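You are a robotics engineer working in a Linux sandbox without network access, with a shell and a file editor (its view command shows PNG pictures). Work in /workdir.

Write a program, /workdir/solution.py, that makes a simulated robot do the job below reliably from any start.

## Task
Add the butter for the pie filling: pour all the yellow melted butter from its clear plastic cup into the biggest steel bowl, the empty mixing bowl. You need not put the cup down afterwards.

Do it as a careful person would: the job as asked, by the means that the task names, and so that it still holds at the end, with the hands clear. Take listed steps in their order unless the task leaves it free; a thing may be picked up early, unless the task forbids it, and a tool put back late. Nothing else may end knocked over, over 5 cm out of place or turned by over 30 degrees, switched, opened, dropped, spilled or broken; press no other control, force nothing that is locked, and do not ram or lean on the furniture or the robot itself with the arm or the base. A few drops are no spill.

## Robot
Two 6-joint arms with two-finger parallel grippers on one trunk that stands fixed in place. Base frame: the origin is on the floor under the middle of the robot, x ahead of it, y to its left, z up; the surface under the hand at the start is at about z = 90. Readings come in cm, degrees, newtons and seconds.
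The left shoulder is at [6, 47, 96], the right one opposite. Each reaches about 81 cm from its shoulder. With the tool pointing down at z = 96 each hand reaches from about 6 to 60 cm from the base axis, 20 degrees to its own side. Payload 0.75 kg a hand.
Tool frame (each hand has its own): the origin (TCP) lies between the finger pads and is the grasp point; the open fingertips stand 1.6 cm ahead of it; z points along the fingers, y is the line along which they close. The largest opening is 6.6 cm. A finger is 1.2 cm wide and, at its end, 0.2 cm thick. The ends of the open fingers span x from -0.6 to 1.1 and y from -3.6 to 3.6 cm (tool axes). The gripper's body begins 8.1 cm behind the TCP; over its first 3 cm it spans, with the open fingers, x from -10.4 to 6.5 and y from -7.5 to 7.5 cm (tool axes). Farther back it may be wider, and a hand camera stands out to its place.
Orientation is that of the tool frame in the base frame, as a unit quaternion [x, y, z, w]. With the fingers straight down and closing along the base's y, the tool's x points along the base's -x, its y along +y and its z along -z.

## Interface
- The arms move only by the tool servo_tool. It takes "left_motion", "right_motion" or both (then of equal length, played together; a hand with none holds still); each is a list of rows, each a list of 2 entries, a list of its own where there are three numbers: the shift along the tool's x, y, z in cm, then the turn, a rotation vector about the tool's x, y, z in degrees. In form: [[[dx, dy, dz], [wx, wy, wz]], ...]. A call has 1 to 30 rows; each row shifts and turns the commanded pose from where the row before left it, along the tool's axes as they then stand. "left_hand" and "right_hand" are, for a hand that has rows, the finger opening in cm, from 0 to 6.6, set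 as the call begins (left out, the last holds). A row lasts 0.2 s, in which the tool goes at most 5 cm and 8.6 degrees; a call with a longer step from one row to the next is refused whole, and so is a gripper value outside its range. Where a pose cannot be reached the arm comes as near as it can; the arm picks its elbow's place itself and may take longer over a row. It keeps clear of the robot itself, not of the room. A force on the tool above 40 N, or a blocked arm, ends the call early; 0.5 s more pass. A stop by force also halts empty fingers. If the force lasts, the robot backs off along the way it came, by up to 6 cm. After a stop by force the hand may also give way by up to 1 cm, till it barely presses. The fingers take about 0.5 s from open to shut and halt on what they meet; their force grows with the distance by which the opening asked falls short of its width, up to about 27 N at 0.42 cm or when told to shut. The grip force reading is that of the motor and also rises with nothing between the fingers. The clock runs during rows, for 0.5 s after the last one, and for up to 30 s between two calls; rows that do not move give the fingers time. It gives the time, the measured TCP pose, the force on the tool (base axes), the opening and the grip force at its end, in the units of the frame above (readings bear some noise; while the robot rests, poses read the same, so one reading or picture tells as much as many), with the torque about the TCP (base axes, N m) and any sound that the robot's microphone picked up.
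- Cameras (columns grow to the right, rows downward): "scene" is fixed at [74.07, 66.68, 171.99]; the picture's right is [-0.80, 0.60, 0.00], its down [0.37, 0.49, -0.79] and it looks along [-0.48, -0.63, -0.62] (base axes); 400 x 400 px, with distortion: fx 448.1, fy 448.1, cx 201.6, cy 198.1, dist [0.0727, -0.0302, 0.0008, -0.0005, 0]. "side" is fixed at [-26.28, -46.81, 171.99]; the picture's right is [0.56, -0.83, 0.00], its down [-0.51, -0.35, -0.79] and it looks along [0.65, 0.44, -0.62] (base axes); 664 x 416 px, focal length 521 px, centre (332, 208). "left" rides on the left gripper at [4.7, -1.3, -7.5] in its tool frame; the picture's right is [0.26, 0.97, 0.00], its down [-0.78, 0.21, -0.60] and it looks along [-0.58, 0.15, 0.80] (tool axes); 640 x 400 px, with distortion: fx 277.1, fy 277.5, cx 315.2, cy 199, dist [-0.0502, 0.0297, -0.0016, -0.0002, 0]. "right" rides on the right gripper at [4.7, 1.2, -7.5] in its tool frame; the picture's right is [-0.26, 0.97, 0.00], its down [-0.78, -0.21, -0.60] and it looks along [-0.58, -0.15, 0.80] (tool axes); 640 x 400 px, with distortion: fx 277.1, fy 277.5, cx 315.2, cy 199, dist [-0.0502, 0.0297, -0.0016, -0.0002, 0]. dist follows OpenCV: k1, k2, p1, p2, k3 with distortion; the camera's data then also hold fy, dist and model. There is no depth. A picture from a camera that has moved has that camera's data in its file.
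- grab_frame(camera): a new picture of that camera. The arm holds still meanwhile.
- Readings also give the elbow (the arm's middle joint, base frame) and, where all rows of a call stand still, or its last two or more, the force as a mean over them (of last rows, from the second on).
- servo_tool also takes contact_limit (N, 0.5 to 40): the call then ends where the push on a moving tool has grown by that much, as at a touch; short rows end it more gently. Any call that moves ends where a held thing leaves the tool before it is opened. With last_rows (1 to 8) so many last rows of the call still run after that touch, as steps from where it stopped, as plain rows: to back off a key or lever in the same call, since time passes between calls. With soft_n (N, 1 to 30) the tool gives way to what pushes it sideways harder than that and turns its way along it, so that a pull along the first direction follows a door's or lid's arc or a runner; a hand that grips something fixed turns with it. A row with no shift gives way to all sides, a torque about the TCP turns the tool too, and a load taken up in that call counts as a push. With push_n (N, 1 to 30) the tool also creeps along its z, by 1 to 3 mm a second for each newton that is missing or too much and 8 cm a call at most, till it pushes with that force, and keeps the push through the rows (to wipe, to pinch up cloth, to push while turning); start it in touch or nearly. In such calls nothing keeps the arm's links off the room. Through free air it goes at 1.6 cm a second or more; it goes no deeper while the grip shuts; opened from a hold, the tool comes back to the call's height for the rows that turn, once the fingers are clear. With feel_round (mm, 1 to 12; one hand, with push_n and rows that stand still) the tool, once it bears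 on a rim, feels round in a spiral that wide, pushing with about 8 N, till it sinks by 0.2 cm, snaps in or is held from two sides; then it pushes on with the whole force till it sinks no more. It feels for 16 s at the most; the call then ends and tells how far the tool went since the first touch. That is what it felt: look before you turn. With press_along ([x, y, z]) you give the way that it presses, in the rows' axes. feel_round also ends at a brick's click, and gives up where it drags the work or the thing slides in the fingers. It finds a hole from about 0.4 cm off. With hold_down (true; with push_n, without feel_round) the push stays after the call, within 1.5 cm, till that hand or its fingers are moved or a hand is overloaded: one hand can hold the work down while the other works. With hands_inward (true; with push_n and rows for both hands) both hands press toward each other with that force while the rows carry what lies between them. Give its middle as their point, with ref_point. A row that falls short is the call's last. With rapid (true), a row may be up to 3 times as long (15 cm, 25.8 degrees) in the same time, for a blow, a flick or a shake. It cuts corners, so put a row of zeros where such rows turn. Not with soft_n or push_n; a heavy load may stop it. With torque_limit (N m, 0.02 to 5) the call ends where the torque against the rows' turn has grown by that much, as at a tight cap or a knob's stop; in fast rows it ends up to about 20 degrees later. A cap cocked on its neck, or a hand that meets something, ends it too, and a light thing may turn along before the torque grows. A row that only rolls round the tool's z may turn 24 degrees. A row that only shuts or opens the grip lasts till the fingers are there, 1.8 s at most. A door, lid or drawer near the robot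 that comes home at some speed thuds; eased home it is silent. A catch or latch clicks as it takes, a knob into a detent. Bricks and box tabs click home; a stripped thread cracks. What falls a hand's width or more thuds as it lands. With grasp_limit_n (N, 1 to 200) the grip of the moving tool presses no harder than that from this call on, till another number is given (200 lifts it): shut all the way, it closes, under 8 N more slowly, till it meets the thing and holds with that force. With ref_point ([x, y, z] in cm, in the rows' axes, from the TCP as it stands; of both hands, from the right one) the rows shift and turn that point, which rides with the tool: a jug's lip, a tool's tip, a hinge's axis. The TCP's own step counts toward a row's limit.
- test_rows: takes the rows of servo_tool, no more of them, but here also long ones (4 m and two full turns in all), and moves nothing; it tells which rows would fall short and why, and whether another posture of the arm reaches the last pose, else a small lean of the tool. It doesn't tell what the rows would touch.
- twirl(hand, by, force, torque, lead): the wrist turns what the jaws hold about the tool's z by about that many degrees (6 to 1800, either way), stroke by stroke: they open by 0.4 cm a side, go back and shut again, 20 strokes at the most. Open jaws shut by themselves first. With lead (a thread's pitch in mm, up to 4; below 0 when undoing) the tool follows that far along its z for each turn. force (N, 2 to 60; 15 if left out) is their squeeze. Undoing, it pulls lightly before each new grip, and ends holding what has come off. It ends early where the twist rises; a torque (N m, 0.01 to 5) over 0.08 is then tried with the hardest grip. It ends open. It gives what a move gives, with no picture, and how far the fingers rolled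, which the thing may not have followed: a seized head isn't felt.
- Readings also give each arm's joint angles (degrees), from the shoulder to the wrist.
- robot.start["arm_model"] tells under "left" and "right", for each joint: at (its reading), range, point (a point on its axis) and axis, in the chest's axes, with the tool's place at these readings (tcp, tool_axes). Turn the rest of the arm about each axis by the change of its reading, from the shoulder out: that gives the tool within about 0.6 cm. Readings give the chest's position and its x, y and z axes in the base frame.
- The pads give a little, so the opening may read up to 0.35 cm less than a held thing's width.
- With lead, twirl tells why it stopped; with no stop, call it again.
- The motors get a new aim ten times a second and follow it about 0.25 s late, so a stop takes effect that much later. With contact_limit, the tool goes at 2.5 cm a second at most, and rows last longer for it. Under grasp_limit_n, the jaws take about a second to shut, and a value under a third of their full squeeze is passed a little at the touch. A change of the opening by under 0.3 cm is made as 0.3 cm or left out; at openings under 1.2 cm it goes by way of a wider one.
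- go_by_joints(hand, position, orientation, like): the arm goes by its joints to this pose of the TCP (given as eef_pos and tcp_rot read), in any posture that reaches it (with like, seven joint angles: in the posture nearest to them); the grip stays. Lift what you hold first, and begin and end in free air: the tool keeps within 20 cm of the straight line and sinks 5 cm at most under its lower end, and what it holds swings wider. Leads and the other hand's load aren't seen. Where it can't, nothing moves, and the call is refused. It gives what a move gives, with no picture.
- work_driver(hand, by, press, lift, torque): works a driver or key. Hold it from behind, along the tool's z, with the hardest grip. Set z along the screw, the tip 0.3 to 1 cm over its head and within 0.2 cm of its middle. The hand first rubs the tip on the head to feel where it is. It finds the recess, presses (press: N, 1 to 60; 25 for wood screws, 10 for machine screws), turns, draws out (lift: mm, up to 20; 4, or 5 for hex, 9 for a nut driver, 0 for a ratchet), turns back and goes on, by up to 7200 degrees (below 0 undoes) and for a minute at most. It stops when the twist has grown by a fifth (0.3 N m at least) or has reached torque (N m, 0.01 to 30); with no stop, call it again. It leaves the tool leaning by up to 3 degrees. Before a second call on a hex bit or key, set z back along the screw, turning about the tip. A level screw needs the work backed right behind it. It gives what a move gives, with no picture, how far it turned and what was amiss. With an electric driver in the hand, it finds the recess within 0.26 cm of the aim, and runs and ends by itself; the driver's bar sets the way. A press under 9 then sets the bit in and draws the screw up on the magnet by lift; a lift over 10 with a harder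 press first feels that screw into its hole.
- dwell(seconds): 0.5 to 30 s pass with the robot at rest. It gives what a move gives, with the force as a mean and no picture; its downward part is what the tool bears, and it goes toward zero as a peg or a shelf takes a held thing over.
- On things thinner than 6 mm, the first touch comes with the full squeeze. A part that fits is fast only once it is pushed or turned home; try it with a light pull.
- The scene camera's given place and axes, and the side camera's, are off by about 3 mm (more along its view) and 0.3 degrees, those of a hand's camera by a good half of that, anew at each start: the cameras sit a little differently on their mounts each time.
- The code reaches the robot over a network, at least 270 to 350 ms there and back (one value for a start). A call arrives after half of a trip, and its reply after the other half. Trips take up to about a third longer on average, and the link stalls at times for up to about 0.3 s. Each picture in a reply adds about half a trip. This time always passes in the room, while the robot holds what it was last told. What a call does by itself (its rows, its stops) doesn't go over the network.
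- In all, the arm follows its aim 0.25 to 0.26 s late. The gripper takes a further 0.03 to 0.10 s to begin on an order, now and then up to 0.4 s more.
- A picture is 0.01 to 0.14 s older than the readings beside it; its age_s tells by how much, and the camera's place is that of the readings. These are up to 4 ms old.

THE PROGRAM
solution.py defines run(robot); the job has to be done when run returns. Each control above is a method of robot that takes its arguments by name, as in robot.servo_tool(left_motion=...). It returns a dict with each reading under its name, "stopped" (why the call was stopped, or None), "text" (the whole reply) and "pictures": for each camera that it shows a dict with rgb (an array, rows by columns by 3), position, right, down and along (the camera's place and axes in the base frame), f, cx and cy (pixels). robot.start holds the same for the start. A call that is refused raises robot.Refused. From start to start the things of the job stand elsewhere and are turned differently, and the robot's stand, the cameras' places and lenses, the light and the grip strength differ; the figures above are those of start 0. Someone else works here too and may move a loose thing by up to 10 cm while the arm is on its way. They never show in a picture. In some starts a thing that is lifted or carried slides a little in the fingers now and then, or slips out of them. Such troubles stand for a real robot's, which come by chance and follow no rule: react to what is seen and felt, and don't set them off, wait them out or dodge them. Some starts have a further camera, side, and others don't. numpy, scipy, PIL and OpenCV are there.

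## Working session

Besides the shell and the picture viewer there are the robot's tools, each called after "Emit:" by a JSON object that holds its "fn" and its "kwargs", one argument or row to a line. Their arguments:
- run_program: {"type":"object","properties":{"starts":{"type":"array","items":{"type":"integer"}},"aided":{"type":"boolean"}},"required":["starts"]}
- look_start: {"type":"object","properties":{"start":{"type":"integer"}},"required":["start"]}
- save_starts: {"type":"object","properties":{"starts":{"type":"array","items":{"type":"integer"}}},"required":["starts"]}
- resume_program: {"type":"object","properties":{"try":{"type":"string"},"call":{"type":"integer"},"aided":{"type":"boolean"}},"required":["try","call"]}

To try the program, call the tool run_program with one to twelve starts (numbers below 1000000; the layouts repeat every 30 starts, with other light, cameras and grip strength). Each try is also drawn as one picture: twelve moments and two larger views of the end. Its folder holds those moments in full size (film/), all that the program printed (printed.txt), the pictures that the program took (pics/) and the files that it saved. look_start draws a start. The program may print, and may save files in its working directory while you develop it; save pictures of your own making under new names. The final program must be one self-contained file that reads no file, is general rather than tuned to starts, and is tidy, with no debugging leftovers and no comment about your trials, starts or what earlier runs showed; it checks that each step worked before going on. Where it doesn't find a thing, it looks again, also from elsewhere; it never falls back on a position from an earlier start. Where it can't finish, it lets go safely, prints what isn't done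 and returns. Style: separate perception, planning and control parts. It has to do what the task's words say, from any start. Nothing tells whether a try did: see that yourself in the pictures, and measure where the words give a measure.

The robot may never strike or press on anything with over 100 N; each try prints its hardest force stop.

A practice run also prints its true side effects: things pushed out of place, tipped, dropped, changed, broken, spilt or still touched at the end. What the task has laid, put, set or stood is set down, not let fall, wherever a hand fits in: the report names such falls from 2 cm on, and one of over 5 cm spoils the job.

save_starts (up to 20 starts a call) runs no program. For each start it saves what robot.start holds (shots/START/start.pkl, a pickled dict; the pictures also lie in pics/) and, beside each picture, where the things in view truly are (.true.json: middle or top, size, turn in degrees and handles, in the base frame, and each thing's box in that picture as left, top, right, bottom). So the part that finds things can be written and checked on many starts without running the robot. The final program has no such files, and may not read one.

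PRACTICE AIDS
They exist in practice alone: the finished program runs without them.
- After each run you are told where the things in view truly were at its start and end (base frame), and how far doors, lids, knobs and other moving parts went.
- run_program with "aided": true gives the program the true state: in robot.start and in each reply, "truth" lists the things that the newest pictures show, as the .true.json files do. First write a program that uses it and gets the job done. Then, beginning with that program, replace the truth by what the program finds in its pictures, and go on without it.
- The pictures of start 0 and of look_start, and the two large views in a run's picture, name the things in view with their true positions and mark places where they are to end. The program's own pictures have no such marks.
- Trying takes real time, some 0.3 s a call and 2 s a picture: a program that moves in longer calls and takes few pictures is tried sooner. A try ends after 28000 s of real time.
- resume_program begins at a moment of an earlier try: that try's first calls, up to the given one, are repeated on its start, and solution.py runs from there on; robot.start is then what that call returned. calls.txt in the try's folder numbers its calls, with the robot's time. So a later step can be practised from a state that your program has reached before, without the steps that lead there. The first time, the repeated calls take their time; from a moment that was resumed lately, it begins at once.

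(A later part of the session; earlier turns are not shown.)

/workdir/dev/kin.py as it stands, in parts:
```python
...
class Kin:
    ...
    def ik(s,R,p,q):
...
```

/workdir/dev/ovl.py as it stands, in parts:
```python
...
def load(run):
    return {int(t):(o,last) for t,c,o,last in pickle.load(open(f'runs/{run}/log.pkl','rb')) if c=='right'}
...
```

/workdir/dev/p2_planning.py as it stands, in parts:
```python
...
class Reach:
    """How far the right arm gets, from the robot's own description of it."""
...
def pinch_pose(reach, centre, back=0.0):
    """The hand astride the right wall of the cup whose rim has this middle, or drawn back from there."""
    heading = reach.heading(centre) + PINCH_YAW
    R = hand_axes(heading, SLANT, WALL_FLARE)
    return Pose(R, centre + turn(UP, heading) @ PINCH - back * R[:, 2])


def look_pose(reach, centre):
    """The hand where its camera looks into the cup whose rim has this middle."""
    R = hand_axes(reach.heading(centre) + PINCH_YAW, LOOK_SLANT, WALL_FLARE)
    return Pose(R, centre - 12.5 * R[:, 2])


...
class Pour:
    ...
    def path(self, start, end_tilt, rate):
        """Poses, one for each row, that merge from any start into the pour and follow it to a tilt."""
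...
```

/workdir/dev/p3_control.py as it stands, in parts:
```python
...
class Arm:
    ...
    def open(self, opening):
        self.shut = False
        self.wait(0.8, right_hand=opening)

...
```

View /workdir/pics/sheet.png

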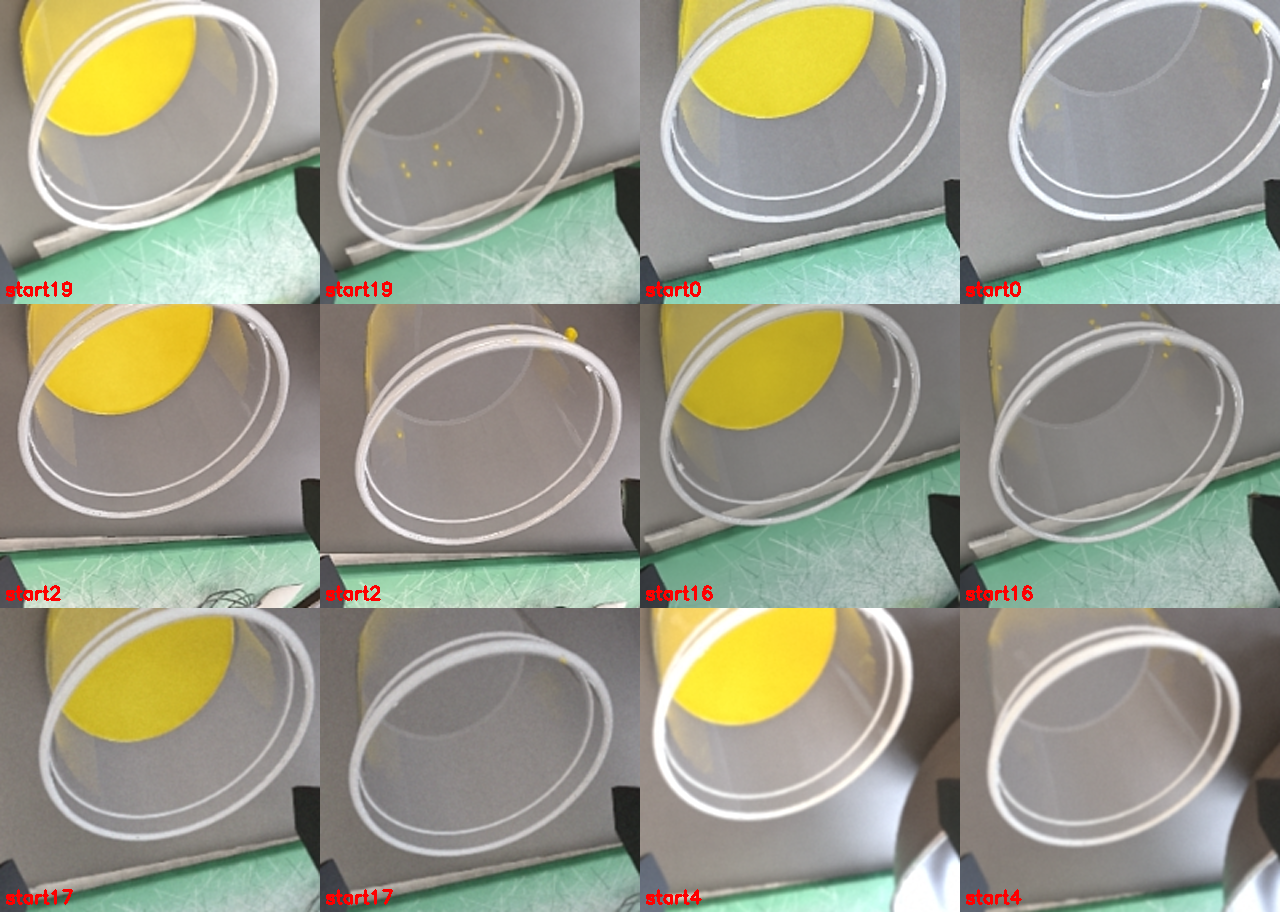

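Emit:
{"fn": "run_program", "kwargs": {
  "starts": [35,36,37,38,39,40,41,42,43,44,45,46],
  "aided": false
}}

```text
start 35: the program ran to its end; ended at 87 s after 45 calls; force stops 0; side effects: none; picture: runs/010_start35/film.png
truly, at the start (base frame, cm): butter cup middle [48.6, -38.6, 93.8], turned -86.0 degrees; mixing bowl middle [40.4, 5.3, 95.5], turned 174.0 degrees
truly, at the end (base frame, cm): butter cup middle [49.3, -38.9, 93.8], turned -93.0 degrees; mixing bowl middle [40.4, 5.3, 95.5], turned 174.0 degrees; sugar cup middle [74.0, -60.2, 93.8], turned -90.0 degrees
Done: the butter is in the mixing bowl, and the empty cup is back on the table.

start 36: the program ran to its end; ended at 83 s after 45 calls; force stops 0; side effects: none; picture: runs/010_start36/film.png
truly, at the start (base frame, cm): butter cup middle [39.0, -34.2, 93.8], turned 121.0 degrees; mixing bowl middle [39.9, 8.3, 95.5], turned 177.0 degrees
truly, at the end (base frame, cm): butter cup middle [39.7, -34.1, 93.8], turned 114.0 degrees; mixing bowl middle [39.9, 8.3, 95.5], turned 177.0 degrees
Done: the butter is in the mixing bowl, and the empty cup is back on the table.

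start 37: the program ran to its end; ended at 85 s after 45 calls; force stops 0; side effects: none; picture: runs/010_start37/film.png
truly, at the start (base frame, cm): butter cup middle [36.6, -25.6, 93.8], turned 32.0 degrees; mixing bowl middle [43.1, 6.5, 95.5], turned 101.0 degrees
truly, at the end (base frame, cm): butter cup middle [37.2, -25.2, 93.8], turned 26.0 degrees; mixing bowl middle [43.1, 6.5, 95.5], turned 101.0 degrees
Done: the butter is in the mixing bowl, and the empty cup is back on the table.

start 38: the program ran to its end; ended at 88 s after 45 calls; force stops 0; side effects: none; picture: runs/010_start38/film.png
truly, at the start (base frame, cm): butter cup middle [48.4, -37.5, 93.8], turned 43.0 degrees; mixing bowl middle [41.8, 8.8, 95.5], turned -97.0 degrees
truly, at the end (base frame, cm): butter cup middle [49.4, -37.6, 93.8], turned 32.0 degrees; mixing bowl middle [41.8, 8.8, 95.5], turned -97.0 degrees; sugar cup middle [74.0, -60.2, 93.8], turned -90.0 degrees; non-slip mat middle [78.6, -21.5, 90.1], turned -89.0 degrees
Done: the butter is in the mixing bowl, and the empty cup is back on the table.

start 39: the program ran to its end; ended at 86 s after 45 calls; force stops 0; side effects: none; picture: runs/010_start39/film.png
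truly, at the start (base frame, cm): butter cup middle [37.6, -31.9, 93.8], turned -106.0 degrees; mixing bowl middle [40.2, 7.0, 95.5], turned 95.0 degrees
truly, at the end (base frame, cm): butter cup middle [38.1, -31.5, 93.8], turned -111.0 degrees; mixing bowl middle [40.2, 7.0, 95.5], turned 95.0 degrees
Done: the butter is in the mixing bowl, and the empty cup is back on the table.

start 40: the program ran to its end; ended at 82 s after 45 calls; force stops 0; side effects: none; picture: runs/010_start40/film.png
truly, at the start (base frame, cm): butter cup middle [50.1, -26.9, 93.8], turned 134.0 degrees; mixing bowl middle [43.1, 8.2, 95.5], turned -12.0 degrees
truly, at the end (base frame, cm): butter cup middle [51.8, -26.7, 93.8], turned 114.0 degrees; mixing bowl middle [43.1, 8.2, 95.5], turned -12.0 degrees; non-slip mat middle [83.6, -21.5, 90.1], turned -89.0 degrees
Done: the butter is in the mixing bowl, and the empty cup is back on the table.

start 41: the program ran to its end; ended at 83 s after 45 calls; force stops 0; side effects: none; picture: runs/010_start41/film.png
truly, at the start (base frame, cm): butter cup middle [46.5, -31.6, 93.8], turned 47.0 degrees; mixing bowl middle [47.3, 2.6, 95.5], turned 87.0 degrees
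truly, at the end (base frame, cm): butter cup middle [46.8, -31.1, 93.8], turned 40.0 degrees; mixing bowl middle [47.3, 2.6, 95.5], turned 87.0 degrees
Done: the butter is in the mixing bowl, and the empty cup is back on the table.

start 42: the program ran to its end; ended at 81 s after 45 calls; force stops 0; side effects: none; picture: runs/010_start42/film.png
truly, at the start (base frame, cm): butter cup middle [44.0, -27.3, 93.8], turned 31.0 degrees; mixing bowl middle [44.0, 0.5, 95.5], turned 174.0 degrees
truly, at the end (base frame, cm): butter cup middle [45.2, -27.1, 93.8], turned 15.0 degrees; mixing bowl middle [44.0, 0.5, 95.5], turned 174.0 degrees
Done: the butter is in the mixing bowl, and the empty cup is back on the table.

start 43: the program ran to its end; ended at 82 s after 45 calls; force stops 0; side effects: none; picture: runs/010_start43/film.png
truly, at the start (base frame, cm): butter cup middle [45.2, -22.1, 93.8], turned 111.0 degrees; mixing bowl middle [38.8, 4.4, 95.5], turned -163.0 degrees
truly, at the end (base frame, cm): butter cup middle [45.7, -21.8, 93.8], turned 102.0 degrees; mixing bowl middle [38.8, 4.4, 95.5], turned -163.0 degrees; non-slip mat middle [78.6, -21.5, 90.1], turned -89.0 degrees
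Done: the butter is in the mixing bowl, and the empty cup is back on the table.

start 44: the program ran to its end; ended at 82 s after 45 calls; force stops 0; side effects: none; picture: runs/010_start44/film.png
truly, at the start (base frame, cm): butter cup middle [34.9, -37.2, 93.8], turned 46.0 degrees; mixing bowl middle [38.9, 6.2, 95.5], turned -112.0 degrees
truly, at the end (base frame, cm): butter cup middle [35.7, -37.0, 93.8], turned 37.0 degrees; mixing bowl middle [38.9, 6.2, 95.5], turned -112.0 degrees
Done: the butter is in the mixing bowl, and the empty cup is back on the table.

start 45: the program ran to its end; ended at 84 s after 45 calls; force stops 0; side effects: none; picture: runs/010_start45/film.png
truly, at the start (base frame, cm): butter cup middle [51.1, -24.2, 93.8], turned -163.0 degrees; mixing bowl middle [48.0, 0.0, 95.5], turned -90.0 degrees
truly, at the end (base frame, cm): butter cup middle [51.6, -24.2, 93.8], turned -161.0 degrees; mixing bowl middle [48.0, 0.0, 95.5], turned -90.0 degrees; non-slip mat middle [83.6, -26.5, 90.1], turned -89.0 degrees
Done: the butter is in the mixing bowl, and the empty cup is back on the table.

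start 46: the program ran to its end; ended at 86 s after 45 calls; force stops 0; side effects: none; picture: runs/010_start46/film.png
truly, at the start (base frame, cm): butter cup middle [45.6, -31.8, 93.8], turned -170.0 degrees; mixing bowl middle [38.8, -1.1, 95.5], turned -6.0 degrees
truly, at the end (base frame, cm): butter cup middle [46.4, -31.7, 93.8], turned -171.0 degrees; mixing bowl middle [38.8, -1.1, 95.5], turned -6.0 degrees
Done: the butter is in the mixing bowl, and the empty cup is back on the table.
```

Emit:
{"fn": "run_program", "kwargs": {
  "starts": [47,48,49,60,61,62,63,64,65,66,67,68],
  "aided": false
}}

```text
start 47: the program ran to its end; ended at 80 s after 45 calls; force stops 0; side effects: none; picture: runs/011_start47/film.png
truly, at the start (base frame, cm): butter cup middle [38.8, -30.8, 93.8], turned -109.0 degrees; mixing bowl middle [40.4, -0.6, 95.5], turned -94.0 degrees
truly, at the end (base frame, cm): butter cup middle [39.2, -30.8, 93.8], turned -112.0 degrees; mixing bowl middle [40.4, -0.6, 95.5], turned -94.0 degrees
Done: the butter is in the mixing bowl, and the empty cup is back on the table.

start 48: the program ran to its end; ended at 82 s after 45 calls; force stops 0; side effects: none; picture: runs/011_start48/film.png
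truly, at the start (base frame, cm): butter cup middle [46.9, -27.6, 93.8], turned 161.0 degrees; mixing bowl middle [41.4, 4.7, 95.5], turned 87.0 degrees
truly, at the end (base frame, cm): butter cup middle [48.1, -27.1, 93.8], turned 143.0 degrees; mixing bowl middle [41.4, 4.7, 95.5], turned 87.0 degrees; non-slip mat middle [78.6, -21.5, 90.1], turned -89.0 degrees
Done: the butter is in the mixing bowl, and the empty cup is back on the table.

start 49: the program ran to its end; ended at 82 s after 45 calls; force stops 0; side effects: none; picture: runs/011_start49/film.png
truly, at the start (base frame, cm): butter cup middle [45.1, -29.1, 93.8], turned 98.0 degrees; mixing bowl middle [40.8, 11.2, 95.5], turned 80.0 degrees
truly, at the end (base frame, cm): butter cup middle [45.8, -28.8, 93.8], turned 87.0 degrees; mixing bowl middle [40.8, 11.2, 95.5], turned 80.0 degrees; sugar cup middle [74.0, -55.2, 93.8], turned -90.0 degrees
Done: the butter is in the mixing bowl, and the empty cup is back on the table.

start 60: the program ran to its end; ended at 84 s after 45 calls; force stops 0; side effects: none; picture: runs/011_start60/film.png
truly, at the start (base frame, cm): butter cup middle [38.8, -38.5, 93.8], turned -102.0 degrees; mixing bowl middle [40.8, 8.9, 95.5], turned 179.0 degrees
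truly, at the end (base frame, cm): butter cup middle [39.0, -38.1, 93.8], turned -93.0 degrees; mixing bowl middle [40.8, 8.9, 95.5], turned 179.0 degrees
Done: the butter is in the mixing bowl, and the empty cup is back on the table.

start 61: the program ran to its end; ended at 85 s after 45 calls; force stops 0; side effects: none; picture: runs/011_start61/film.png
truly, at the start (base frame, cm): butter cup middle [39.9, -29.6, 93.8], turned 175.0 degrees; mixing bowl middle [38.1, 4.9, 95.5], turned 76.0 degrees
truly, at the end (base frame, cm): butter cup middle [39.9, -29.7, 93.8], turned 175.0 degrees; mixing bowl middle [38.1, 4.9, 95.5], turned 77.0 degrees
Done: the butter is in the mixing bowl, and the empty cup is back on the table.

start 62: the program ran to its end; ended at 86 s after 45 calls; force stops 0; side effects: none; picture: runs/011_start62/film.png
truly, at the start (base frame, cm): butter cup middle [40.6, -17.0, 93.8], turned 65.0 degrees; mixing bowl middle [38.0, 8.8, 95.5], turned 4.0 degrees
truly, at the end (base frame, cm): butter cup middle [41.4, -17.1, 93.8], turned 59.0 degrees; mixing bowl middle [38.0, 8.8, 95.5], turned 4.0 degrees
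Done: the butter is in the mixing bowl, and the empty cup is back on the table.

start 63: the program ran to its end; ended at 85 s after 45 calls; force stops 0; side effects: none; picture: runs/011_start63/film.png
truly, at the start (base frame, cm): butter cup middle [42.3, -25.1, 93.8], turned 164.0 degrees; mixing bowl middle [39.4, 1.4, 95.5], turned -177.0 degrees
truly, at the end (base frame, cm): butter cup middle [43.4, -24.8, 93.8], turned 149.0 degrees; mixing bowl middle [39.4, 1.4, 95.5], turned -177.0 degrees
Done: the butter is in the mixing bowl, and the empty cup is back on the table.

start 64: the program ran to its end; ended at 83 s after 45 calls; force stops 0; side effects: none; picture: runs/011_start64/film.png
truly, at the start (base frame, cm): butter cup middle [33.1, -18.4, 93.8], turned 162.0 degrees; mixing bowl middle [38.9, 6.6, 95.5], turned 100.0 degrees
truly, at the end (base frame, cm): butter cup middle [33.8, -18.1, 93.8], turned 155.0 degrees; mixing bowl middle [38.9, 6.6, 95.5], turned 100.0 degrees
Done: the butter is in the mixing bowl, and the empty cup is back on the table.

start 65: the program ran to its end; ended at 85 s after 45 calls; force stops 0; side effects: none; picture: runs/011_start65/film.png
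truly, at the start (base frame, cm): butter cup middle [48.6, -38.6, 93.8], turned -86.0 degrees; mixing bowl middle [40.4, 5.3, 95.5], turned 174.0 degrees
truly, at the end (base frame, cm): butter cup middle [49.1, -38.6, 93.8], turned -92.0 degrees; mixing bowl middle [40.4, 5.3, 95.5], turned 174.0 degrees; sugar cup middle [74.0, -60.2, 93.8], turned -90.0 degrees; non-slip mat middle [78.6, -21.5, 90.1], turned -89.0 degrees
Done: the butter is in the mixing bowl, and the empty cup is back on the table.

start 66: the program ran to its end; ended at 83 s after 45 calls; force stops 0; side effects: none; picture: runs/011_start66/film.png
truly, at the start (base frame, cm): butter cup middle [39.0, -34.2, 93.8], turned 121.0 degrees; mixing bowl middle [39.9, 8.3, 95.5], turned 177.0 degrees
truly, at the end (base frame, cm): butter cup middle [39.9, -34.0, 93.8], turned 113.0 degrees; mixing bowl middle [39.9, 8.3, 95.5], turned 177.0 degrees
Done: the butter is in the mixing bowl, and the empty cup is back on the table.

start 67: the program ran to its end; ended at 81 s after 45 calls; force stops 0; side effects: none; picture: runs/011_start67/film.png
truly, at the start (base frame, cm): butter cup middle [36.6, -25.6, 93.8], turned 32.0 degrees; mixing bowl middle [43.1, 6.5, 95.5], turned 101.0 degrees
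truly, at the end (base frame, cm): butter cup middle [37.6, -25.1, 93.8], turned 23.0 degrees; mixing bowl middle [43.1, 6.5, 95.5], turned 101.0 degrees
Done: the butter is in the mixing bowl, and the empty cup is back on the table.

start 68: the program ran to its end; ended at 86 s after 45 calls; force stops 0; side effects: none; picture: runs/011_start68/film.png
truly, at the start (base frame, cm): butter cup middle [48.4, -37.5, 93.8], turned 43.0 degrees; mixing bowl middle [41.8, 8.8, 95.5], turned -97.0 degrees
truly, at the end (base frame, cm): butter cup middle [49.1, -37.5, 93.8], turned 29.0 degrees; mixing bowl middle [41.8, 8.8, 95.5], turned -97.0 degrees; sugar cup middle [74.0, -60.2, 93.8], turned -90.0 degrees; non-slip mat middle [78.6, -21.5, 90.1], turned -89.0 degrees
Done: the butter is in the mixing bowl, and the empty cup is back on the table.
```

Emit:
{"fn": "run_program", "kwargs": {
  "starts": [3009,3010,3011,3012,3013,3014,3015,3016,3017,3018,3019,300000],
  "aided": false
}}

```text
start 3009: the program ran to its end; ended at 86 s after 45 calls; force stops 0; side effects: none; picture: runs/012_start3009/film.png
truly, at the start (base frame, cm): butter cup middle [37.6, -31.9, 93.8], turned -106.0 degrees; mixing bowl middle [40.2, 7.0, 95.5], turned 95.0 degrees
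truly, at the end (base frame, cm): butter cup middle [37.9, -31.7, 93.8], turned -110.0 degrees; mixing bowl middle [40.2, 7.0, 95.5], turned 95.0 degrees
Done: the butter is in the mixing bowl, and the empty cup is back on the table.

start 3010: the program ran to its end; ended at 83 s after 45 calls; force stops 0; side effects: none; picture: runs/012_start3010/film.png
truly, at the start (base frame, cm): butter cup middle [50.1, -26.9, 93.8], turned 134.0 degrees; mixing bowl middle [43.1, 8.2, 95.5], turned -12.0 degrees
truly, at the end (base frame, cm): butter cup middle [51.0, -27.1, 93.8], turned 127.0 degrees; mixing bowl middle [43.1, 8.2, 95.5], turned -12.0 degrees; non-slip mat middle [83.6, -21.5, 90.1], turned -89.0 degrees
Done: the butter is in the mixing bowl, and the empty cup is back on the table.

start 3011: the program ran to its end; ended at 81 s after 45 calls; force stops 0; side effects: none; picture: runs/012_start3011/film.png
truly, at the start (base frame, cm): butter cup middle [46.5, -31.6, 93.8], turned 47.0 degrees; mixing bowl middle [47.3, 2.6, 95.5], turned 87.0 degrees
truly, at the end (base frame, cm): butter cup middle [47.3, -31.4, 93.8], turned 40.0 degrees; mixing bowl middle [47.3, 2.6, 95.5], turned 87.0 degrees
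Done: the butter is in the mixing bowl, and the empty cup is back on the table.

start 3012: the program ran to its end; ended at 79 s after 45 calls; force stops 0; side effects: none; picture: runs/012_start3012/film.png
truly, at the start (base frame, cm): butter cup middle [44.0, -27.3, 93.8], turned 31.0 degrees; mixing bowl middle [44.0, 0.5, 95.5], turned 174.0 degrees
truly, at the end (base frame, cm): butter cup middle [45.3, -27.4, 93.8], turned 15.0 degrees; mixing bowl middle [44.0, 0.5, 95.5], turned 174.0 degrees
Done: the butter is in the mixing bowl, and the empty cup is back on the table.

start 3013: the program ran to its end; ended at 84 s after 45 calls; force stops 0; side effects: none; picture: runs/012_start3013/film.png
truly, at the start (base frame, cm): butter cup middle [45.2, -22.1, 93.8], turned 111.0 degrees; mixing bowl middle [38.8, 4.4, 95.5], turned -163.0 degrees
truly, at the end (base frame, cm): butter cup middle [45.6, -22.0, 93.8], turned 105.0 degrees; mixing bowl middle [38.8, 4.4, 95.5], turned -163.0 degrees; non-slip mat middle [78.6, -21.5, 90.1], turned -89.0 degrees
Done: the butter is in the mixing bowl, and the empty cup is back on the table.

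start 3014: the program ran to its end; ended at 87 s after 45 calls; force stops 0; side effects: none; picture: runs/012_start3014/film.png
truly, at the start (base frame, cm): butter cup middle [34.9, -37.2, 93.8], turned 46.0 degrees; mixing bowl middle [38.9, 6.2, 95.5], turned -112.0 degrees
truly, at the end (base frame, cm): butter cup middle [35.7, -37.3, 93.8], turned 37.0 degrees; mixing bowl middle [38.9, 6.2, 95.5], turned -112.0 degrees
Done: the butter is in the mixing bowl, and the empty cup is back on the table.

start 3015: the program ran to its end; ended at 83 s after 45 calls; force stops 0; side effects: none; picture: runs/012_start3015/film.png
truly, at the start (base frame, cm): butter cup middle [51.1, -24.2, 93.8], turned -163.0 degrees; mixing bowl middle [48.0, 0.0, 95.5], turned -90.0 degrees
truly, at the end (base frame, cm): butter cup middle [51.2, -24.5, 93.8], turned -163.0 degrees; mixing bowl middle [48.0, 0.0, 95.5], turned -90.0 degrees; non-slip mat middle [83.6, -26.5, 90.1], turned -89.0 degrees
Done: the butter is in the mixing bowl, and the empty cup is back on the table.

start 3016: the program ran to its end; ended at 83 s after 45 calls; force stops 0; side effects: none; picture: runs/012_start3016/film.png
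truly, at the start (base frame, cm): butter cup middle [45.6, -31.8, 93.8], turned -170.0 degrees; mixing bowl middle [38.8, -1.1, 95.5], turned -6.0 degrees
truly, at the end (base frame, cm): butter cup middle [47.2, -31.3, 93.8], turned -171.0 degrees; mixing bowl middle [38.8, -1.1, 95.5], turned -6.0 degrees
Done: the butter is in the mixing bowl, and the empty cup is back on the table.

start 3017: the program ran to its end; ended at 85 s after 45 calls; force stops 0; side effects: none; picture: runs/012_start3017/film.png
truly, at the start (base frame, cm): butter cup middle [38.8, -30.8, 93.8], turned -109.0 degrees; mixing bowl middle [40.4, -0.6, 95.5], turned -94.0 degrees
truly, at the end (base frame, cm): butter cup middle [39.8, -30.5, 93.8], turned -111.0 degrees; mixing bowl middle [40.4, -0.6, 95.5], turned -94.0 degrees
Done: the butter is in the mixing bowl, and the empty cup is back on the table.

start 3018: the program ran to its end; ended at 83 s after 45 calls; force stops 0; side effects: none; picture: runs/012_start3018/film.png
truly, at the start (base frame, cm): butter cup middle [46.9, -27.6, 93.8], turned 161.0 degrees; mixing bowl middle [41.4, 4.7, 95.5], turned 87.0 degrees
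truly, at the end (base frame, cm): butter cup middle [47.1, -27.1, 93.8], turned 157.0 degrees; mixing bowl middle [41.4, 4.7, 95.5], turned 87.0 degrees; non-slip mat middle [78.6, -21.5, 90.1], turned -89.0 degrees
Done: the butter is in the mixing bowl, and the empty cup is back on the table.

start 3019: the program ran to its end; ended at 85 s after 45 calls; force stops 0; side effects: none; picture: runs/012_start3019/film.png
truly, at the start (base frame, cm): butter cup middle [45.1, -29.1, 93.8], turned 98.0 degrees; mixing bowl middle [40.8, 11.2, 95.5], turned 80.0 degrees
truly, at the end (base frame, cm): butter cup middle [45.7, -28.8, 93.8], turned 89.0 degrees; mixing bowl middle [40.8, 11.2, 95.5], turned 80.0 degrees; sugar cup middle [74.0, -55.2, 93.8], turned -90.0 degrees
Done: the butter is in the mixing bowl, and the empty cup is back on the table.

start 300000: the program ran to its end; ended at 89 s after 45 calls; force stops 0; side effects: none; picture: runs/012_start300000/film.png
truly, at the start (base frame, cm): butter cup middle [38.8, -38.5, 93.8], turned -102.0 degrees; mixing bowl middle [40.8, 8.9, 95.5], turned 179.0 degrees
truly, at the end (base frame, cm): butter cup middle [38.7, -38.2, 93.8], turned -100.0 degrees; mixing bowl middle [40.8, 8.9, 95.5], turned 179.0 degrees
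Done: the butter is in the mixing bowl, and the empty cup is back on the table.
```

```bash
cd /workdir && cat dev/kin.py && cat > dev/test_reach.py <<'EOF'
import sys,pickle; sys.path.insert(0,'dev')
exec(open('dev/p1_perception.py').read()+open('dev/p2_planning.py').read())
from kin import Kin
np.set_printoptions(precision=1,suppress=True,linewidth=250)
st=pickle.load(open('shots/0/start.pkl','rb')); k=Kin(st,'right'); reach=Reach(st)
print(st['arm_model']['right']['range'], reach.arm, reach.hand, reach.shoulder)
for c in ((24,-40),(26,-38),(28,-37),(30,-45),(33,-48),(25,-18),(33,-8),(45,-49),(55,-45),(58,-30),(60,-20),(50,-10)):
    centre=np.r_[c,97.4]; out=[]
    q=np.array([0,0,60,0,50,0.])
    for P in (look_pose(reach,centre),pinch_pose(reach,centre,5.5),pinch_pose(reach,centre)):
        q,e=k.ik(P.R,P.p,q); s=np.linalg.norm(P.p-reach.hand*P.R[:,2]-reach.shoulder)/reach.arm
        out.append(f'{q.round()} e{e:.1f} s{s:.2f}')
    print(c,round(np.linalg.norm(centre[:2]-reach.shoulder[:2])),*out)
EOF
python dev/test_reach.py
```

```text
import numpy as np, pickle
from scipy.spatial.transform import Rotation as Rot
UP=np.array([0,0,1.])
def rot(axis,deg): 
    axis=np.asarray(axis,float); return Rot.from_rotvec(axis/np.linalg.norm(axis)*np.radians(deg)).as_matrix()
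class Kin:
    def __init__(s,start,hand):
        m=start['arm_model'][hand]; o=np.array(start['chest position']); 
        s.use=[i for i,a in enumerate(m['axis']) if np.linalg.norm(a)>.5]
        s.axis=np.array(m['axis'])[s.use]; s.axis/=np.linalg.norm(s.axis,axis=1)[:,None]
        s.pt=np.array(m['point'])[s.use]+o; s.q0=np.array(m['at'])[s.use]; s.rng=np.array(m['range'])[s.use]
        s.p0=np.array(m['tcp'])+o; s.R0=Rot.from_matrix(np.array(m['tool_axes']).T).as_matrix()
    def fk(s,q):
        R=np.eye(3); t=np.zeros(3); A=[];P=[]
        for a,p,d in zip(s.axis,s.pt,q-s.q0):
            A.append(R@a);P.append(R@p+t)
            r=rot(a,d); t=t+R@(p-r@p); R=R@r
        return R@s.R0,R@s.p0+t,np.array(A),np.array(P)
    def ik(s,R,p,q):
        q=q.copy()
        for i in range(60):
            Rc,pc,A,P=s.fk(q)
            e=np.r_[p-pc,20*Rot.from_matrix(R@Rc.T).as_rotvec()]
            if np.linalg.norm(e)<.02: break
            J=np.vstack([np.cross(A,pc-P).T,20*A.T])
            d=np.degrees(np.linalg.solve(J.T@J+1.0*np.eye(6),J.T@e))
            d*=min(1,15/np.abs(d).max())
            q=np.clip(q+d,s.rng[:,0],s.rng[:,1])
        return q,np.linalg.norm(e)
def hand_R(heading,alpha,lean=0):
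    # fingers lean alpha from straight down toward heading
    R=np.diag([-1.,1,-1])
    return rot(UP,heading)@rot([1,0,0],lean)@rot([0,1,0],-alpha)@R
if __name__=='__main__':
    np.set_printoptions(precision=1,suppress=True,linewidth=200)
    st=pickle.load(open('shots/0/start.pkl','rb')); k=Kin(st,'right'); sh=np.array([6,-47.])
    for cup in ([34.9,-37.2],[51,-24],[33,-18],[28,-42]):
      for al in (30,45):
        cup=np.array(cup); h=np.degrees(np.arctan2(*(cup-sh)[::-1]))-8
        R=hand_R(h,al); p=np.r_[cup,96.]-5*R[:,1]
        print(cup,al,k.ik(R,p,k.q0))
    for bowl in ([40.8,11.2],[38.8,-1.1],[48,15]):
      for al,lipdeg,dl in ((45,60,-30),(45,60,30),(35,60,30),(35,60,-30)):
        print('bowl',bowl,al,lipdeg,dl)
        bowl=np.array(bowl); az=np.degrees(np.arctan2(*(bowl-sh)[::-1]))
        R0=hand_R(0,al); l=rot(UP,lipdeg)@[1,0,0]; ax=np.cross(UP,l)
        lip=R0.T@(np.array([0,5.,1.6])+5.3*l)
        q=k.q0
        for th in (0,30,45,60,75,90,105,120):
            R=rot(ax,th)@R0; hd=np.degrees(np.arctan2(R[1,2],R[0,2]))
            R=rot(UP,az+dl*min(1,th/90)-hd)@R
            p=np.r_[bowl,110 if th<45 else 106]-R@lip
            q,e=k.ik(R,p,q)
            box=np.array([[x,y,z] for x in(-10.4,6.5) for y in(-7.5,7.5) for z in(-8.1,-11.1)])@R.T+p
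            print('  ',th,q,round(e,1),'tcp',p,'elev',round(np.degrees(np.arcsin(R[2,2]))),'low',box[:,2].min().round(1),'wrist z',(p-20*R[:,2])[2].round(1))
[[-175.0, 175.0], [-104.0, 70.0], [0.0, 0.0], [2.0, 178.0], [-175.0, 175.0], [-105.0, 126.0], [-175.0, 175.0]] 60.58768842416295 19.97060339599182 [  6. -47.  96.]
(24, -40) 19 [-48. -71. 137.  34. 100. -49.] e0.0 s0.46 [-10. -42. 139.  14.  73. -25.] e0.0 s0.44 [ -5. -36. 146.  14.  59. -24.] e0.0 s0.38
(26, -38) 22 [  4. -66. 136.  14.  77.  -9.] e0.0 s0.46 [ -2. -37. 136.  13.  69. -21.] e0.0 s0.46 [  2. -31. 143.  14.  56. -20.] e0.0 s0.41
(28, -37) 24 [ 13. -61. 136.   9.  71.  -1.] e0.0 s0.47 [  1. -32. 133.  12.  67. -18.] e0.0 s0.48 [  4. -26. 140.  13.  54. -18.] e0.0 s0.44
(30, -45) 24 [ -7. -62. 136.   9.  71.  -1.] e0.0 s0.47 [-19. -32. 133.  12.  67. -18.] e0.0 s0.48 [-15. -26. 140.  13.  54. -18.] e0.0 s0.43
(33, -48) 27 [-10. -55. 134.   7.  66.   2.] e0.0 s0.48 [-22. -27. 129.  12.  64. -15.] e0.0 s0.51 [-20. -20. 135.  13.  52. -15.] e0.0 s0.47
(25, -18) 35 [ 53. -39. 128.   5.  56.   5.] e0.0 s0.53 [ 42. -12. 117.  11.  61. -10.] e0.0 s0.60 [ 44.  -6. 122.  12.  51. -11.] e0.0 s0.57
(33, -8) 47 [ 53. -14. 109.   4.  49.   7.] e0.0 s0.66 [45. 11. 90.  9. 65. -4.] e0.0 s0.77 [46. 16. 93. 10. 57. -5.] e0.0 s0.76
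(45, -49) 39 [ -6. -30. 122.   5.  52.   6.] e0.0 s0.57 [-16.  -4. 109.  10.  61.  -8.] e0.0 s0.66 [-14.   2. 113.  11.  52.  -8.] e0.0 s0.63
(55, -45) 49 [  0. -11. 106.   4.  49.   7.] e0.0 s0.68 [-8. 14. 86.  9. 66. -4.] e0.0 s0.80 [-7. 19. 89.  9. 58. -4.] e0.0 s0.78
(58, -30) 55 [16. -0. 94.  4. 50.  7.] e0.0 s0.75 [ 9. 25. 68.  8. 72. -1.] e0.0 s0.88 [10. 30. 71.  9. 64. -2.] e0.0 s0.87
(60, -20) 60 [25. 11. 80.  3. 53.  8.] e0.0 s0.82 [19. 40. 43.  8. 82.  1.] e0.0 s0.96 [19. 44. 46.  8. 75.  1.] e0.0 s0.95
(50, -10) 58 [38.  5. 88.  4. 51.  8.] e0.0 s0.78 [32. 32. 58.  8. 76. -0.] e0.0 s0.92 [33. 36. 60.  8. 69. -0.] e0.0 s0.91
```

View /workdir/start0/pics/000_side.png

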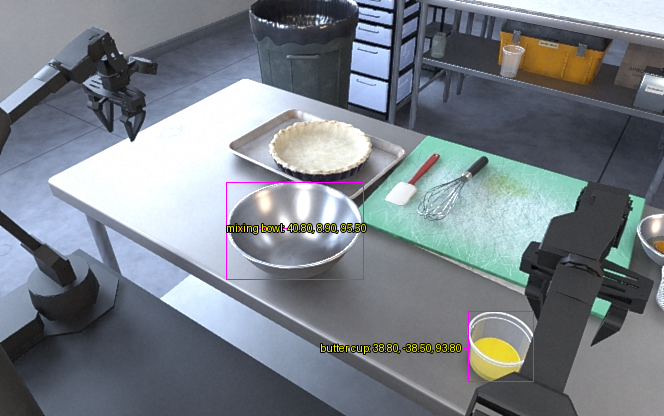

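```bash
cd /workdir && cat > dev/p5_fault.py <<'EOF'


# ---- development faults
_run2 = run
def run(robot):
    global locate
    seed = int(abs(robot.start["pictures"]["scene"]["position"][0]) * 1000)
    rng = np.random.default_rng(seed)
    kind = KINDS[seed % len(KINDS)]
    a = rng.uniform(0, 2 * np.pi); off = rng.uniform(*SIZE) * np.array([np.cos(a), np.sin(a), 0])
    print("fault", kind, off.round(1), list(robot.start["pictures"]))
    true_locate, count = locate, {"spot_cup": 0, "spot_bowl": 0}
    def faulty(spot, views, area):
        count[spot.__name__] += 1
        if "blind" in kind and len(area) > 5000 and (spot.__name__[5:] in kind or "both" in kind):
            views = [v for v in views if v.size[0] == 640]
        found = true_locate(spot, views, area)
        if found is not None and count[spot.__name__] == 1 and ("moved " + spot.__name__[5:]) in kind:
            return found + off
        return found
    locate = faulty
    if "scene" in kind:
        robot.start["pictures"].pop("side", None)
    _run2(robot)
EOF
cat > dev/fault.sh <<'EOF'
cd /workdir; cat dev/p1_perception.py dev/p2_planning.py dev/p3_control.py dev/p4_log.py dev/p5_fault.py > solution.py
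echo "KINDS=$1
SIZE=$2" >> solution.py; python -m py_compile solution.py && echo built
EOF
sh dev/fault.sh '["moved cup","moved cup scene"]' '(3,10)'
```

```text
built
```

Emit:
{"fn": "run_program", "kwargs": {
  "starts": [90,91,92,93,94,95,96,97,98,99,100,101],
  "aided": true
}}

```text
start 90: the program ran to its end; ended at 94 s after 51 calls; force stops 0; side effects: none; picture: runs/013_start90/film.png
truly, at the start (base frame, cm): butter cup middle [38.8, -38.5, 93.8], turned -102.0 degrees; mixing bowl middle [40.8, 8.9, 95.5], turned 179.0 degrees
truly, at the end (base frame, cm): butter cup middle [38.9, -38.1, 93.8], turned -101.0 degrees; mixing bowl middle [40.8, 8.9, 95.5], turned 179.0 degrees
fault moved cup [-1.8 -6.6  0. ] ['scene', 'right', 'left', 'side']
Beginning again: the cup is no longer where it was seen.
Done: the butter is in the mixing bowl, and the empty cup is back on the table.

start 91: the program ran to its end; ended at 90 s after 51 calls; force stops 0; side effects: none; picture: runs/013_start91/film.png
truly, at the start (base frame, cm): butter cup middle [39.9, -29.6, 93.8], turned 175.0 degrees; mixing bowl middle [38.1, 4.9, 95.5], turned 76.0 degrees
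truly, at the end (base frame, cm): butter cup middle [40.8, -29.5, 93.8], turned 173.0 degrees; mixing bowl middle [38.1, 4.9, 95.5], turned 77.0 degrees
fault moved cup [ 3.1 -7.6  0. ] ['scene', 'right', 'left', 'side']
Beginning again: the cup is no longer where it was seen.
Done: the butter is in the mixing bowl, and the empty cup is back on the table.

start 92: the program ran to its end; ended at 81 s after 45 calls; force stops 0; side effects: none; picture: runs/013_start92/film.png
truly, at the start (base frame, cm): butter cup middle [40.6, -17.0, 93.8], turned 65.0 degrees; mixing bowl middle [38.0, 8.8, 95.5], turned 4.0 degrees
truly, at the end (base frame, cm): butter cup middle [41.2, -16.8, 93.8], turned 60.0 degrees; mixing bowl middle [38.0, 8.8, 95.5], turned 4.0 degrees
fault moved cup [1.9 2.9 0. ] ['scene', 'right', 'left', 'side']
Done: the butter is in the mixing bowl, and the empty cup is back on the table.

start 93: the program ran to its end; ended at 81 s after 45 calls; force stops 0; side effects: none; picture: runs/013_start93/film.png
truly, at the start (base frame, cm): butter cup middle [42.3, -25.1, 93.8], turned 164.0 degrees; mixing bowl middle [39.4, 1.4, 95.5], turned -177.0 degrees
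truly, at the end (base frame, cm): butter cup middle [43.3, -24.7, 93.8], turned 150.0 degrees; mixing bowl middle [39.4, 1.4, 95.5], turned -177.0 degrees
fault moved cup [ 3.1 -2.8  0. ] ['scene', 'right', 'left', 'side']
Done: the butter is in the mixing bowl, and the empty cup is back on the table.

start 94: the program ran to its end; ended at 83 s after 45 calls; force stops 0; side effects: none; picture: runs/013_start94/film.png
truly, at the start (base frame, cm): butter cup middle [33.1, -18.4, 93.8], turned 162.0 degrees; mixing bowl middle [38.9, 6.6, 95.5], turned 100.0 degrees
truly, at the end (base frame, cm): butter cup middle [33.3, -18.5, 93.8], turned 161.0 degrees; mixing bowl middle [38.9, 6.6, 95.5], turned 100.0 degrees
fault moved cup [0.2 6.  0. ] ['scene', 'right', 'left', 'side']
Done: the butter is in the mixing bowl, and the empty cup is back on the table.

start 95: the program ran to its end; ended at 87 s after 45 calls; force stops 0; side effects: none; picture: runs/013_start95/film.png
truly, at the start (base frame, cm): butter cup middle [48.6, -38.6, 93.8], turned -86.0 degrees; mixing bowl middle [40.4, 5.3, 95.5], turned 174.0 degrees
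truly, at the end (base frame, cm): butter cup middle [49.3, -38.7, 93.8], turned -93.0 degrees; mixing bowl middle [40.4, 5.3, 95.5], turned 174.0 degrees; sugar cup middle [74.0, -60.2, 93.8], turned -90.0 degrees; non-slip mat middle [78.6, -21.5, 90.1], turned -89.0 degrees
fault moved cup [ 2.1 -2.8  0. ] ['scene', 'right', 'left', 'side']
Done: the butter is in the mixing bowl, and the empty cup is back on the table.

start 96: the program ran to its end; ended at 86 s after 45 calls; force stops 0; side effects: none; picture: runs/013_start96/film.png
truly, at the start (base frame, cm): butter cup middle [39.0, -34.2, 93.8], turned 121.0 degrees; mixing bowl middle [39.9, 8.3, 95.5], turned 177.0 degrees
truly, at the end (base frame, cm): butter cup middle [39.1, -33.8, 93.8], turned 114.0 degrees; mixing bowl middle [39.9, 8.3, 95.5], turned 177.0 degrees
fault moved cup [-3.2 -2.2  0. ] ['scene', 'right', 'left', 'side']
Done: the butter is in the mixing bowl, and the empty cup is back on the table.

start 97: the program ran to its end; ended at 87 s after 51 calls; force stops 0; side effects: none; picture: runs/013_start97/film.png
truly, at the start (base frame, cm): butter cup middle [36.6, -25.6, 93.8], turned 32.0 degrees; mixing bowl middle [43.1, 6.5, 95.5], turned 101.0 degrees
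truly, at the end (base frame, cm): butter cup middle [37.3, -25.5, 93.8], turned 26.0 degrees; mixing bowl middle [43.1, 6.5, 95.5], turned 101.0 degrees
fault moved cup [-8.5  0.6  0. ] ['scene', 'right', 'left', 'side']
Beginning again: the cup is no longer where it was seen.
Done: the butter is in the mixing bowl, and the empty cup is back on the table.

start 98: the program ran to its end; ended at 85 s after 45 calls; force stops 0; side effects: none; picture: runs/013_start98/film.png
truly, at the start (base frame, cm): butter cup middle [48.4, -37.5, 93.8], turned 43.0 degrees; mixing bowl middle [41.8, 8.8, 95.5], turned -97.0 degrees
truly, at the end (base frame, cm): butter cup middle [49.0, -37.4, 93.8], turned 33.0 degrees; mixing bowl middle [41.8, 8.8, 95.5], turned -97.0 degrees; sugar cup middle [74.0, -60.2, 93.8], turned -90.0 degrees; non-slip mat middle [78.6, -21.5, 90.1], turned -89.0 degrees
fault moved cup [-4.1  1.2  0. ] ['scene', 'right', 'left', 'side']
Done: the butter is in the mixing bowl, and the empty cup is back on the table.

start 99: the program ran to its end; ended at 92 s after 51 calls; force stops 0; side effects: none; picture: runs/013_start99/film.png
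truly, at the start (base frame, cm): butter cup middle [37.6, -31.9, 93.8], turned -106.0 degrees; mixing bowl middle [40.2, 7.0, 95.5], turned 95.0 degrees
truly, at the end (base frame, cm): butter cup middle [37.9, -31.6, 93.8], turned -110.0 degrees; mixing bowl middle [40.2, 7.0, 95.5], turned 95.0 degrees
fault moved cup [ 9.1 -3.5  0. ] ['scene', 'right', 'left', 'side']
Beginning again: the cup is no longer where it was seen.
Done: the butter is in the mixing bowl, and the empty cup is back on the table.

start 100: the program ran to its end; ended at 87 s after 45 calls; force stops 0; side effects: none; picture: runs/013_start100/film.png
truly, at the start (base frame, cm): butter cup middle [50.1, -26.9, 93.8], turned 134.0 degrees; mixing bowl middle [43.1, 8.2, 95.5], turned -12.0 degrees
truly, at the end (base frame, cm): butter cup middle [51.6, -26.6, 93.8], turned 101.0 degrees; mixing bowl middle [43.1, 8.2, 95.5], turned -12.0 degrees; non-slip mat middle [83.6, -21.5, 90.1], turned -89.0 degrees
fault moved cup [-3.4 -5.   0. ] ['scene', 'right', 'left', 'side']
Done: the butter is in the mixing bowl, and the empty cup is back on the table.

start 101: the program ran to its end; ended at 81 s after 45 calls; force stops 0; side effects: none; picture: runs/013_start101/film.png
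truly, at the start (base frame, cm): butter cup middle [46.5, -31.6, 93.8], turned 47.0 degrees; mixing bowl middle [47.3, 2.6, 95.5], turned 87.0 degrees
truly, at the end (base frame, cm): butter cup middle [47.0, -31.0, 93.8], turned 31.0 degrees; mixing bowl middle [47.3, 2.6, 95.5], turned 87.0 degrees
fault moved cup [ 2.5 -2.2  0. ] ['scene', 'right', 'left', 'side']
Done: the butter is in the mixing bowl, and the empty cup is back on the table.
```

```bash
cd /workdir && for r in $(ls runs | grep ^013); do echo -n "$r "; grep -E "fault" runs/$r/printed.txt | cut -c1-40| tr '\n' ' '; grep -E " (look|near) " runs/$r/trace.txt | sed -E 's/Rim\(centre=//; s/score=(0\.[0-9]{2})[0-9]*/s\1/; s/(look|near) \(.*\]\), s/\1 s/; s/^ +//' | tr '\n' '|'; echo; done; echo; for r in $(ls runs | grep -E "^0(09|1[0-2])"); do ls runs/$r/pics/000_side.png >/dev/null 2>&1 || echo no side $r; done
sed -i 's/seed = int(abs(robot.start\["pictures"\]\["scene"\]\["position"\]\[0\]) \* 1000)/seed = round(abs(robot.start["pictures"]["scene"]["position"][0]) * 100)/' dev/p5_fault.py; sh dev/fault.sh '["moved cup scene","moved bowl scene","moved cup moved bowl scene"]' '(6,10)'
```

```text
013_start100 fault moved cup [-3.4 -5.   0. ] ['scene look s0.86) 0.7777778|near s0.48) [ 0.07 -0.38 -0.55]|look s0.89) 0.0|
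013_start101 fault moved cup [ 2.5 -2.2  0. ] ['scene look s0.60) 0.2777778|near s0.45) [-0.44  0.32 -0.53]|look s0.91) 0.0|
013_start90 fault moved cup [-1.8 -6.6  0. ] ['scene look s0.18) 0.44802517|look s0.75) 0.6111111|near s0.47) [ 0.7  -0.17  0.23]|look s0.76) 0.0|
013_start91 fault moved cup [ 3.1 -7.6  0. ] ['scene look s0.20) 0.0|look s0.83) 0.6128472|near s0.47) [0.04 0.59 0.29]|look s0.90) 0.0|
013_start92 fault moved cup [1.9 2.9 0. ] ['scene',  look s0.65) 0.3888889|near s0.49) [0.1  0.3  0.08]|look s0.91) 0.016059028|
013_start93 fault moved cup [ 3.1 -2.8  0. ] ['scene look s0.59) 0.22222222|near s0.43) [-1.07  0.33  0.25]|look s0.92) 0.0|
013_start94 fault moved cup [0.2 6.  0. ] ['scene',  look s0.63) 0.5|near s0.42) [-1.46 -0.09 -0.11]|look s0.90) 0.0|
013_start95 fault moved cup [ 2.1 -2.8  0. ] ['scene look s0.61) 0.33333334|near s0.44) [-0.14  1.02 -0.59]|look s0.86) 0.0|
013_start96 fault moved cup [-3.2 -2.2  0. ] ['scene look s0.90) 0.8333333|near s0.51) [ 0.18 -0.51 -0.1 ]|look s0.91) 0.0|
013_start97 fault moved cup [-8.5  0.6  0. ] ['scene look s0.39) 0.7125651|look s0.83) 0.7534722|near s0.47) [-0.02 -0.04 -0.31]|look s0.92) 0.0|
013_start98 fault moved cup [-4.1  1.2  0. ] ['scene look s0.88) 0.929145|near s0.49) [ 0.06  0.23 -0.21]|look s0.89) 0.0|
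013_start99 fault moved cup [ 9.1 -3.5  0. ] ['scene look s0.24) 0.0|look s0.86) 0.6319444|near s0.52) [-0.04  0.08  0.19]|look s0.86) 0.0|

built
```

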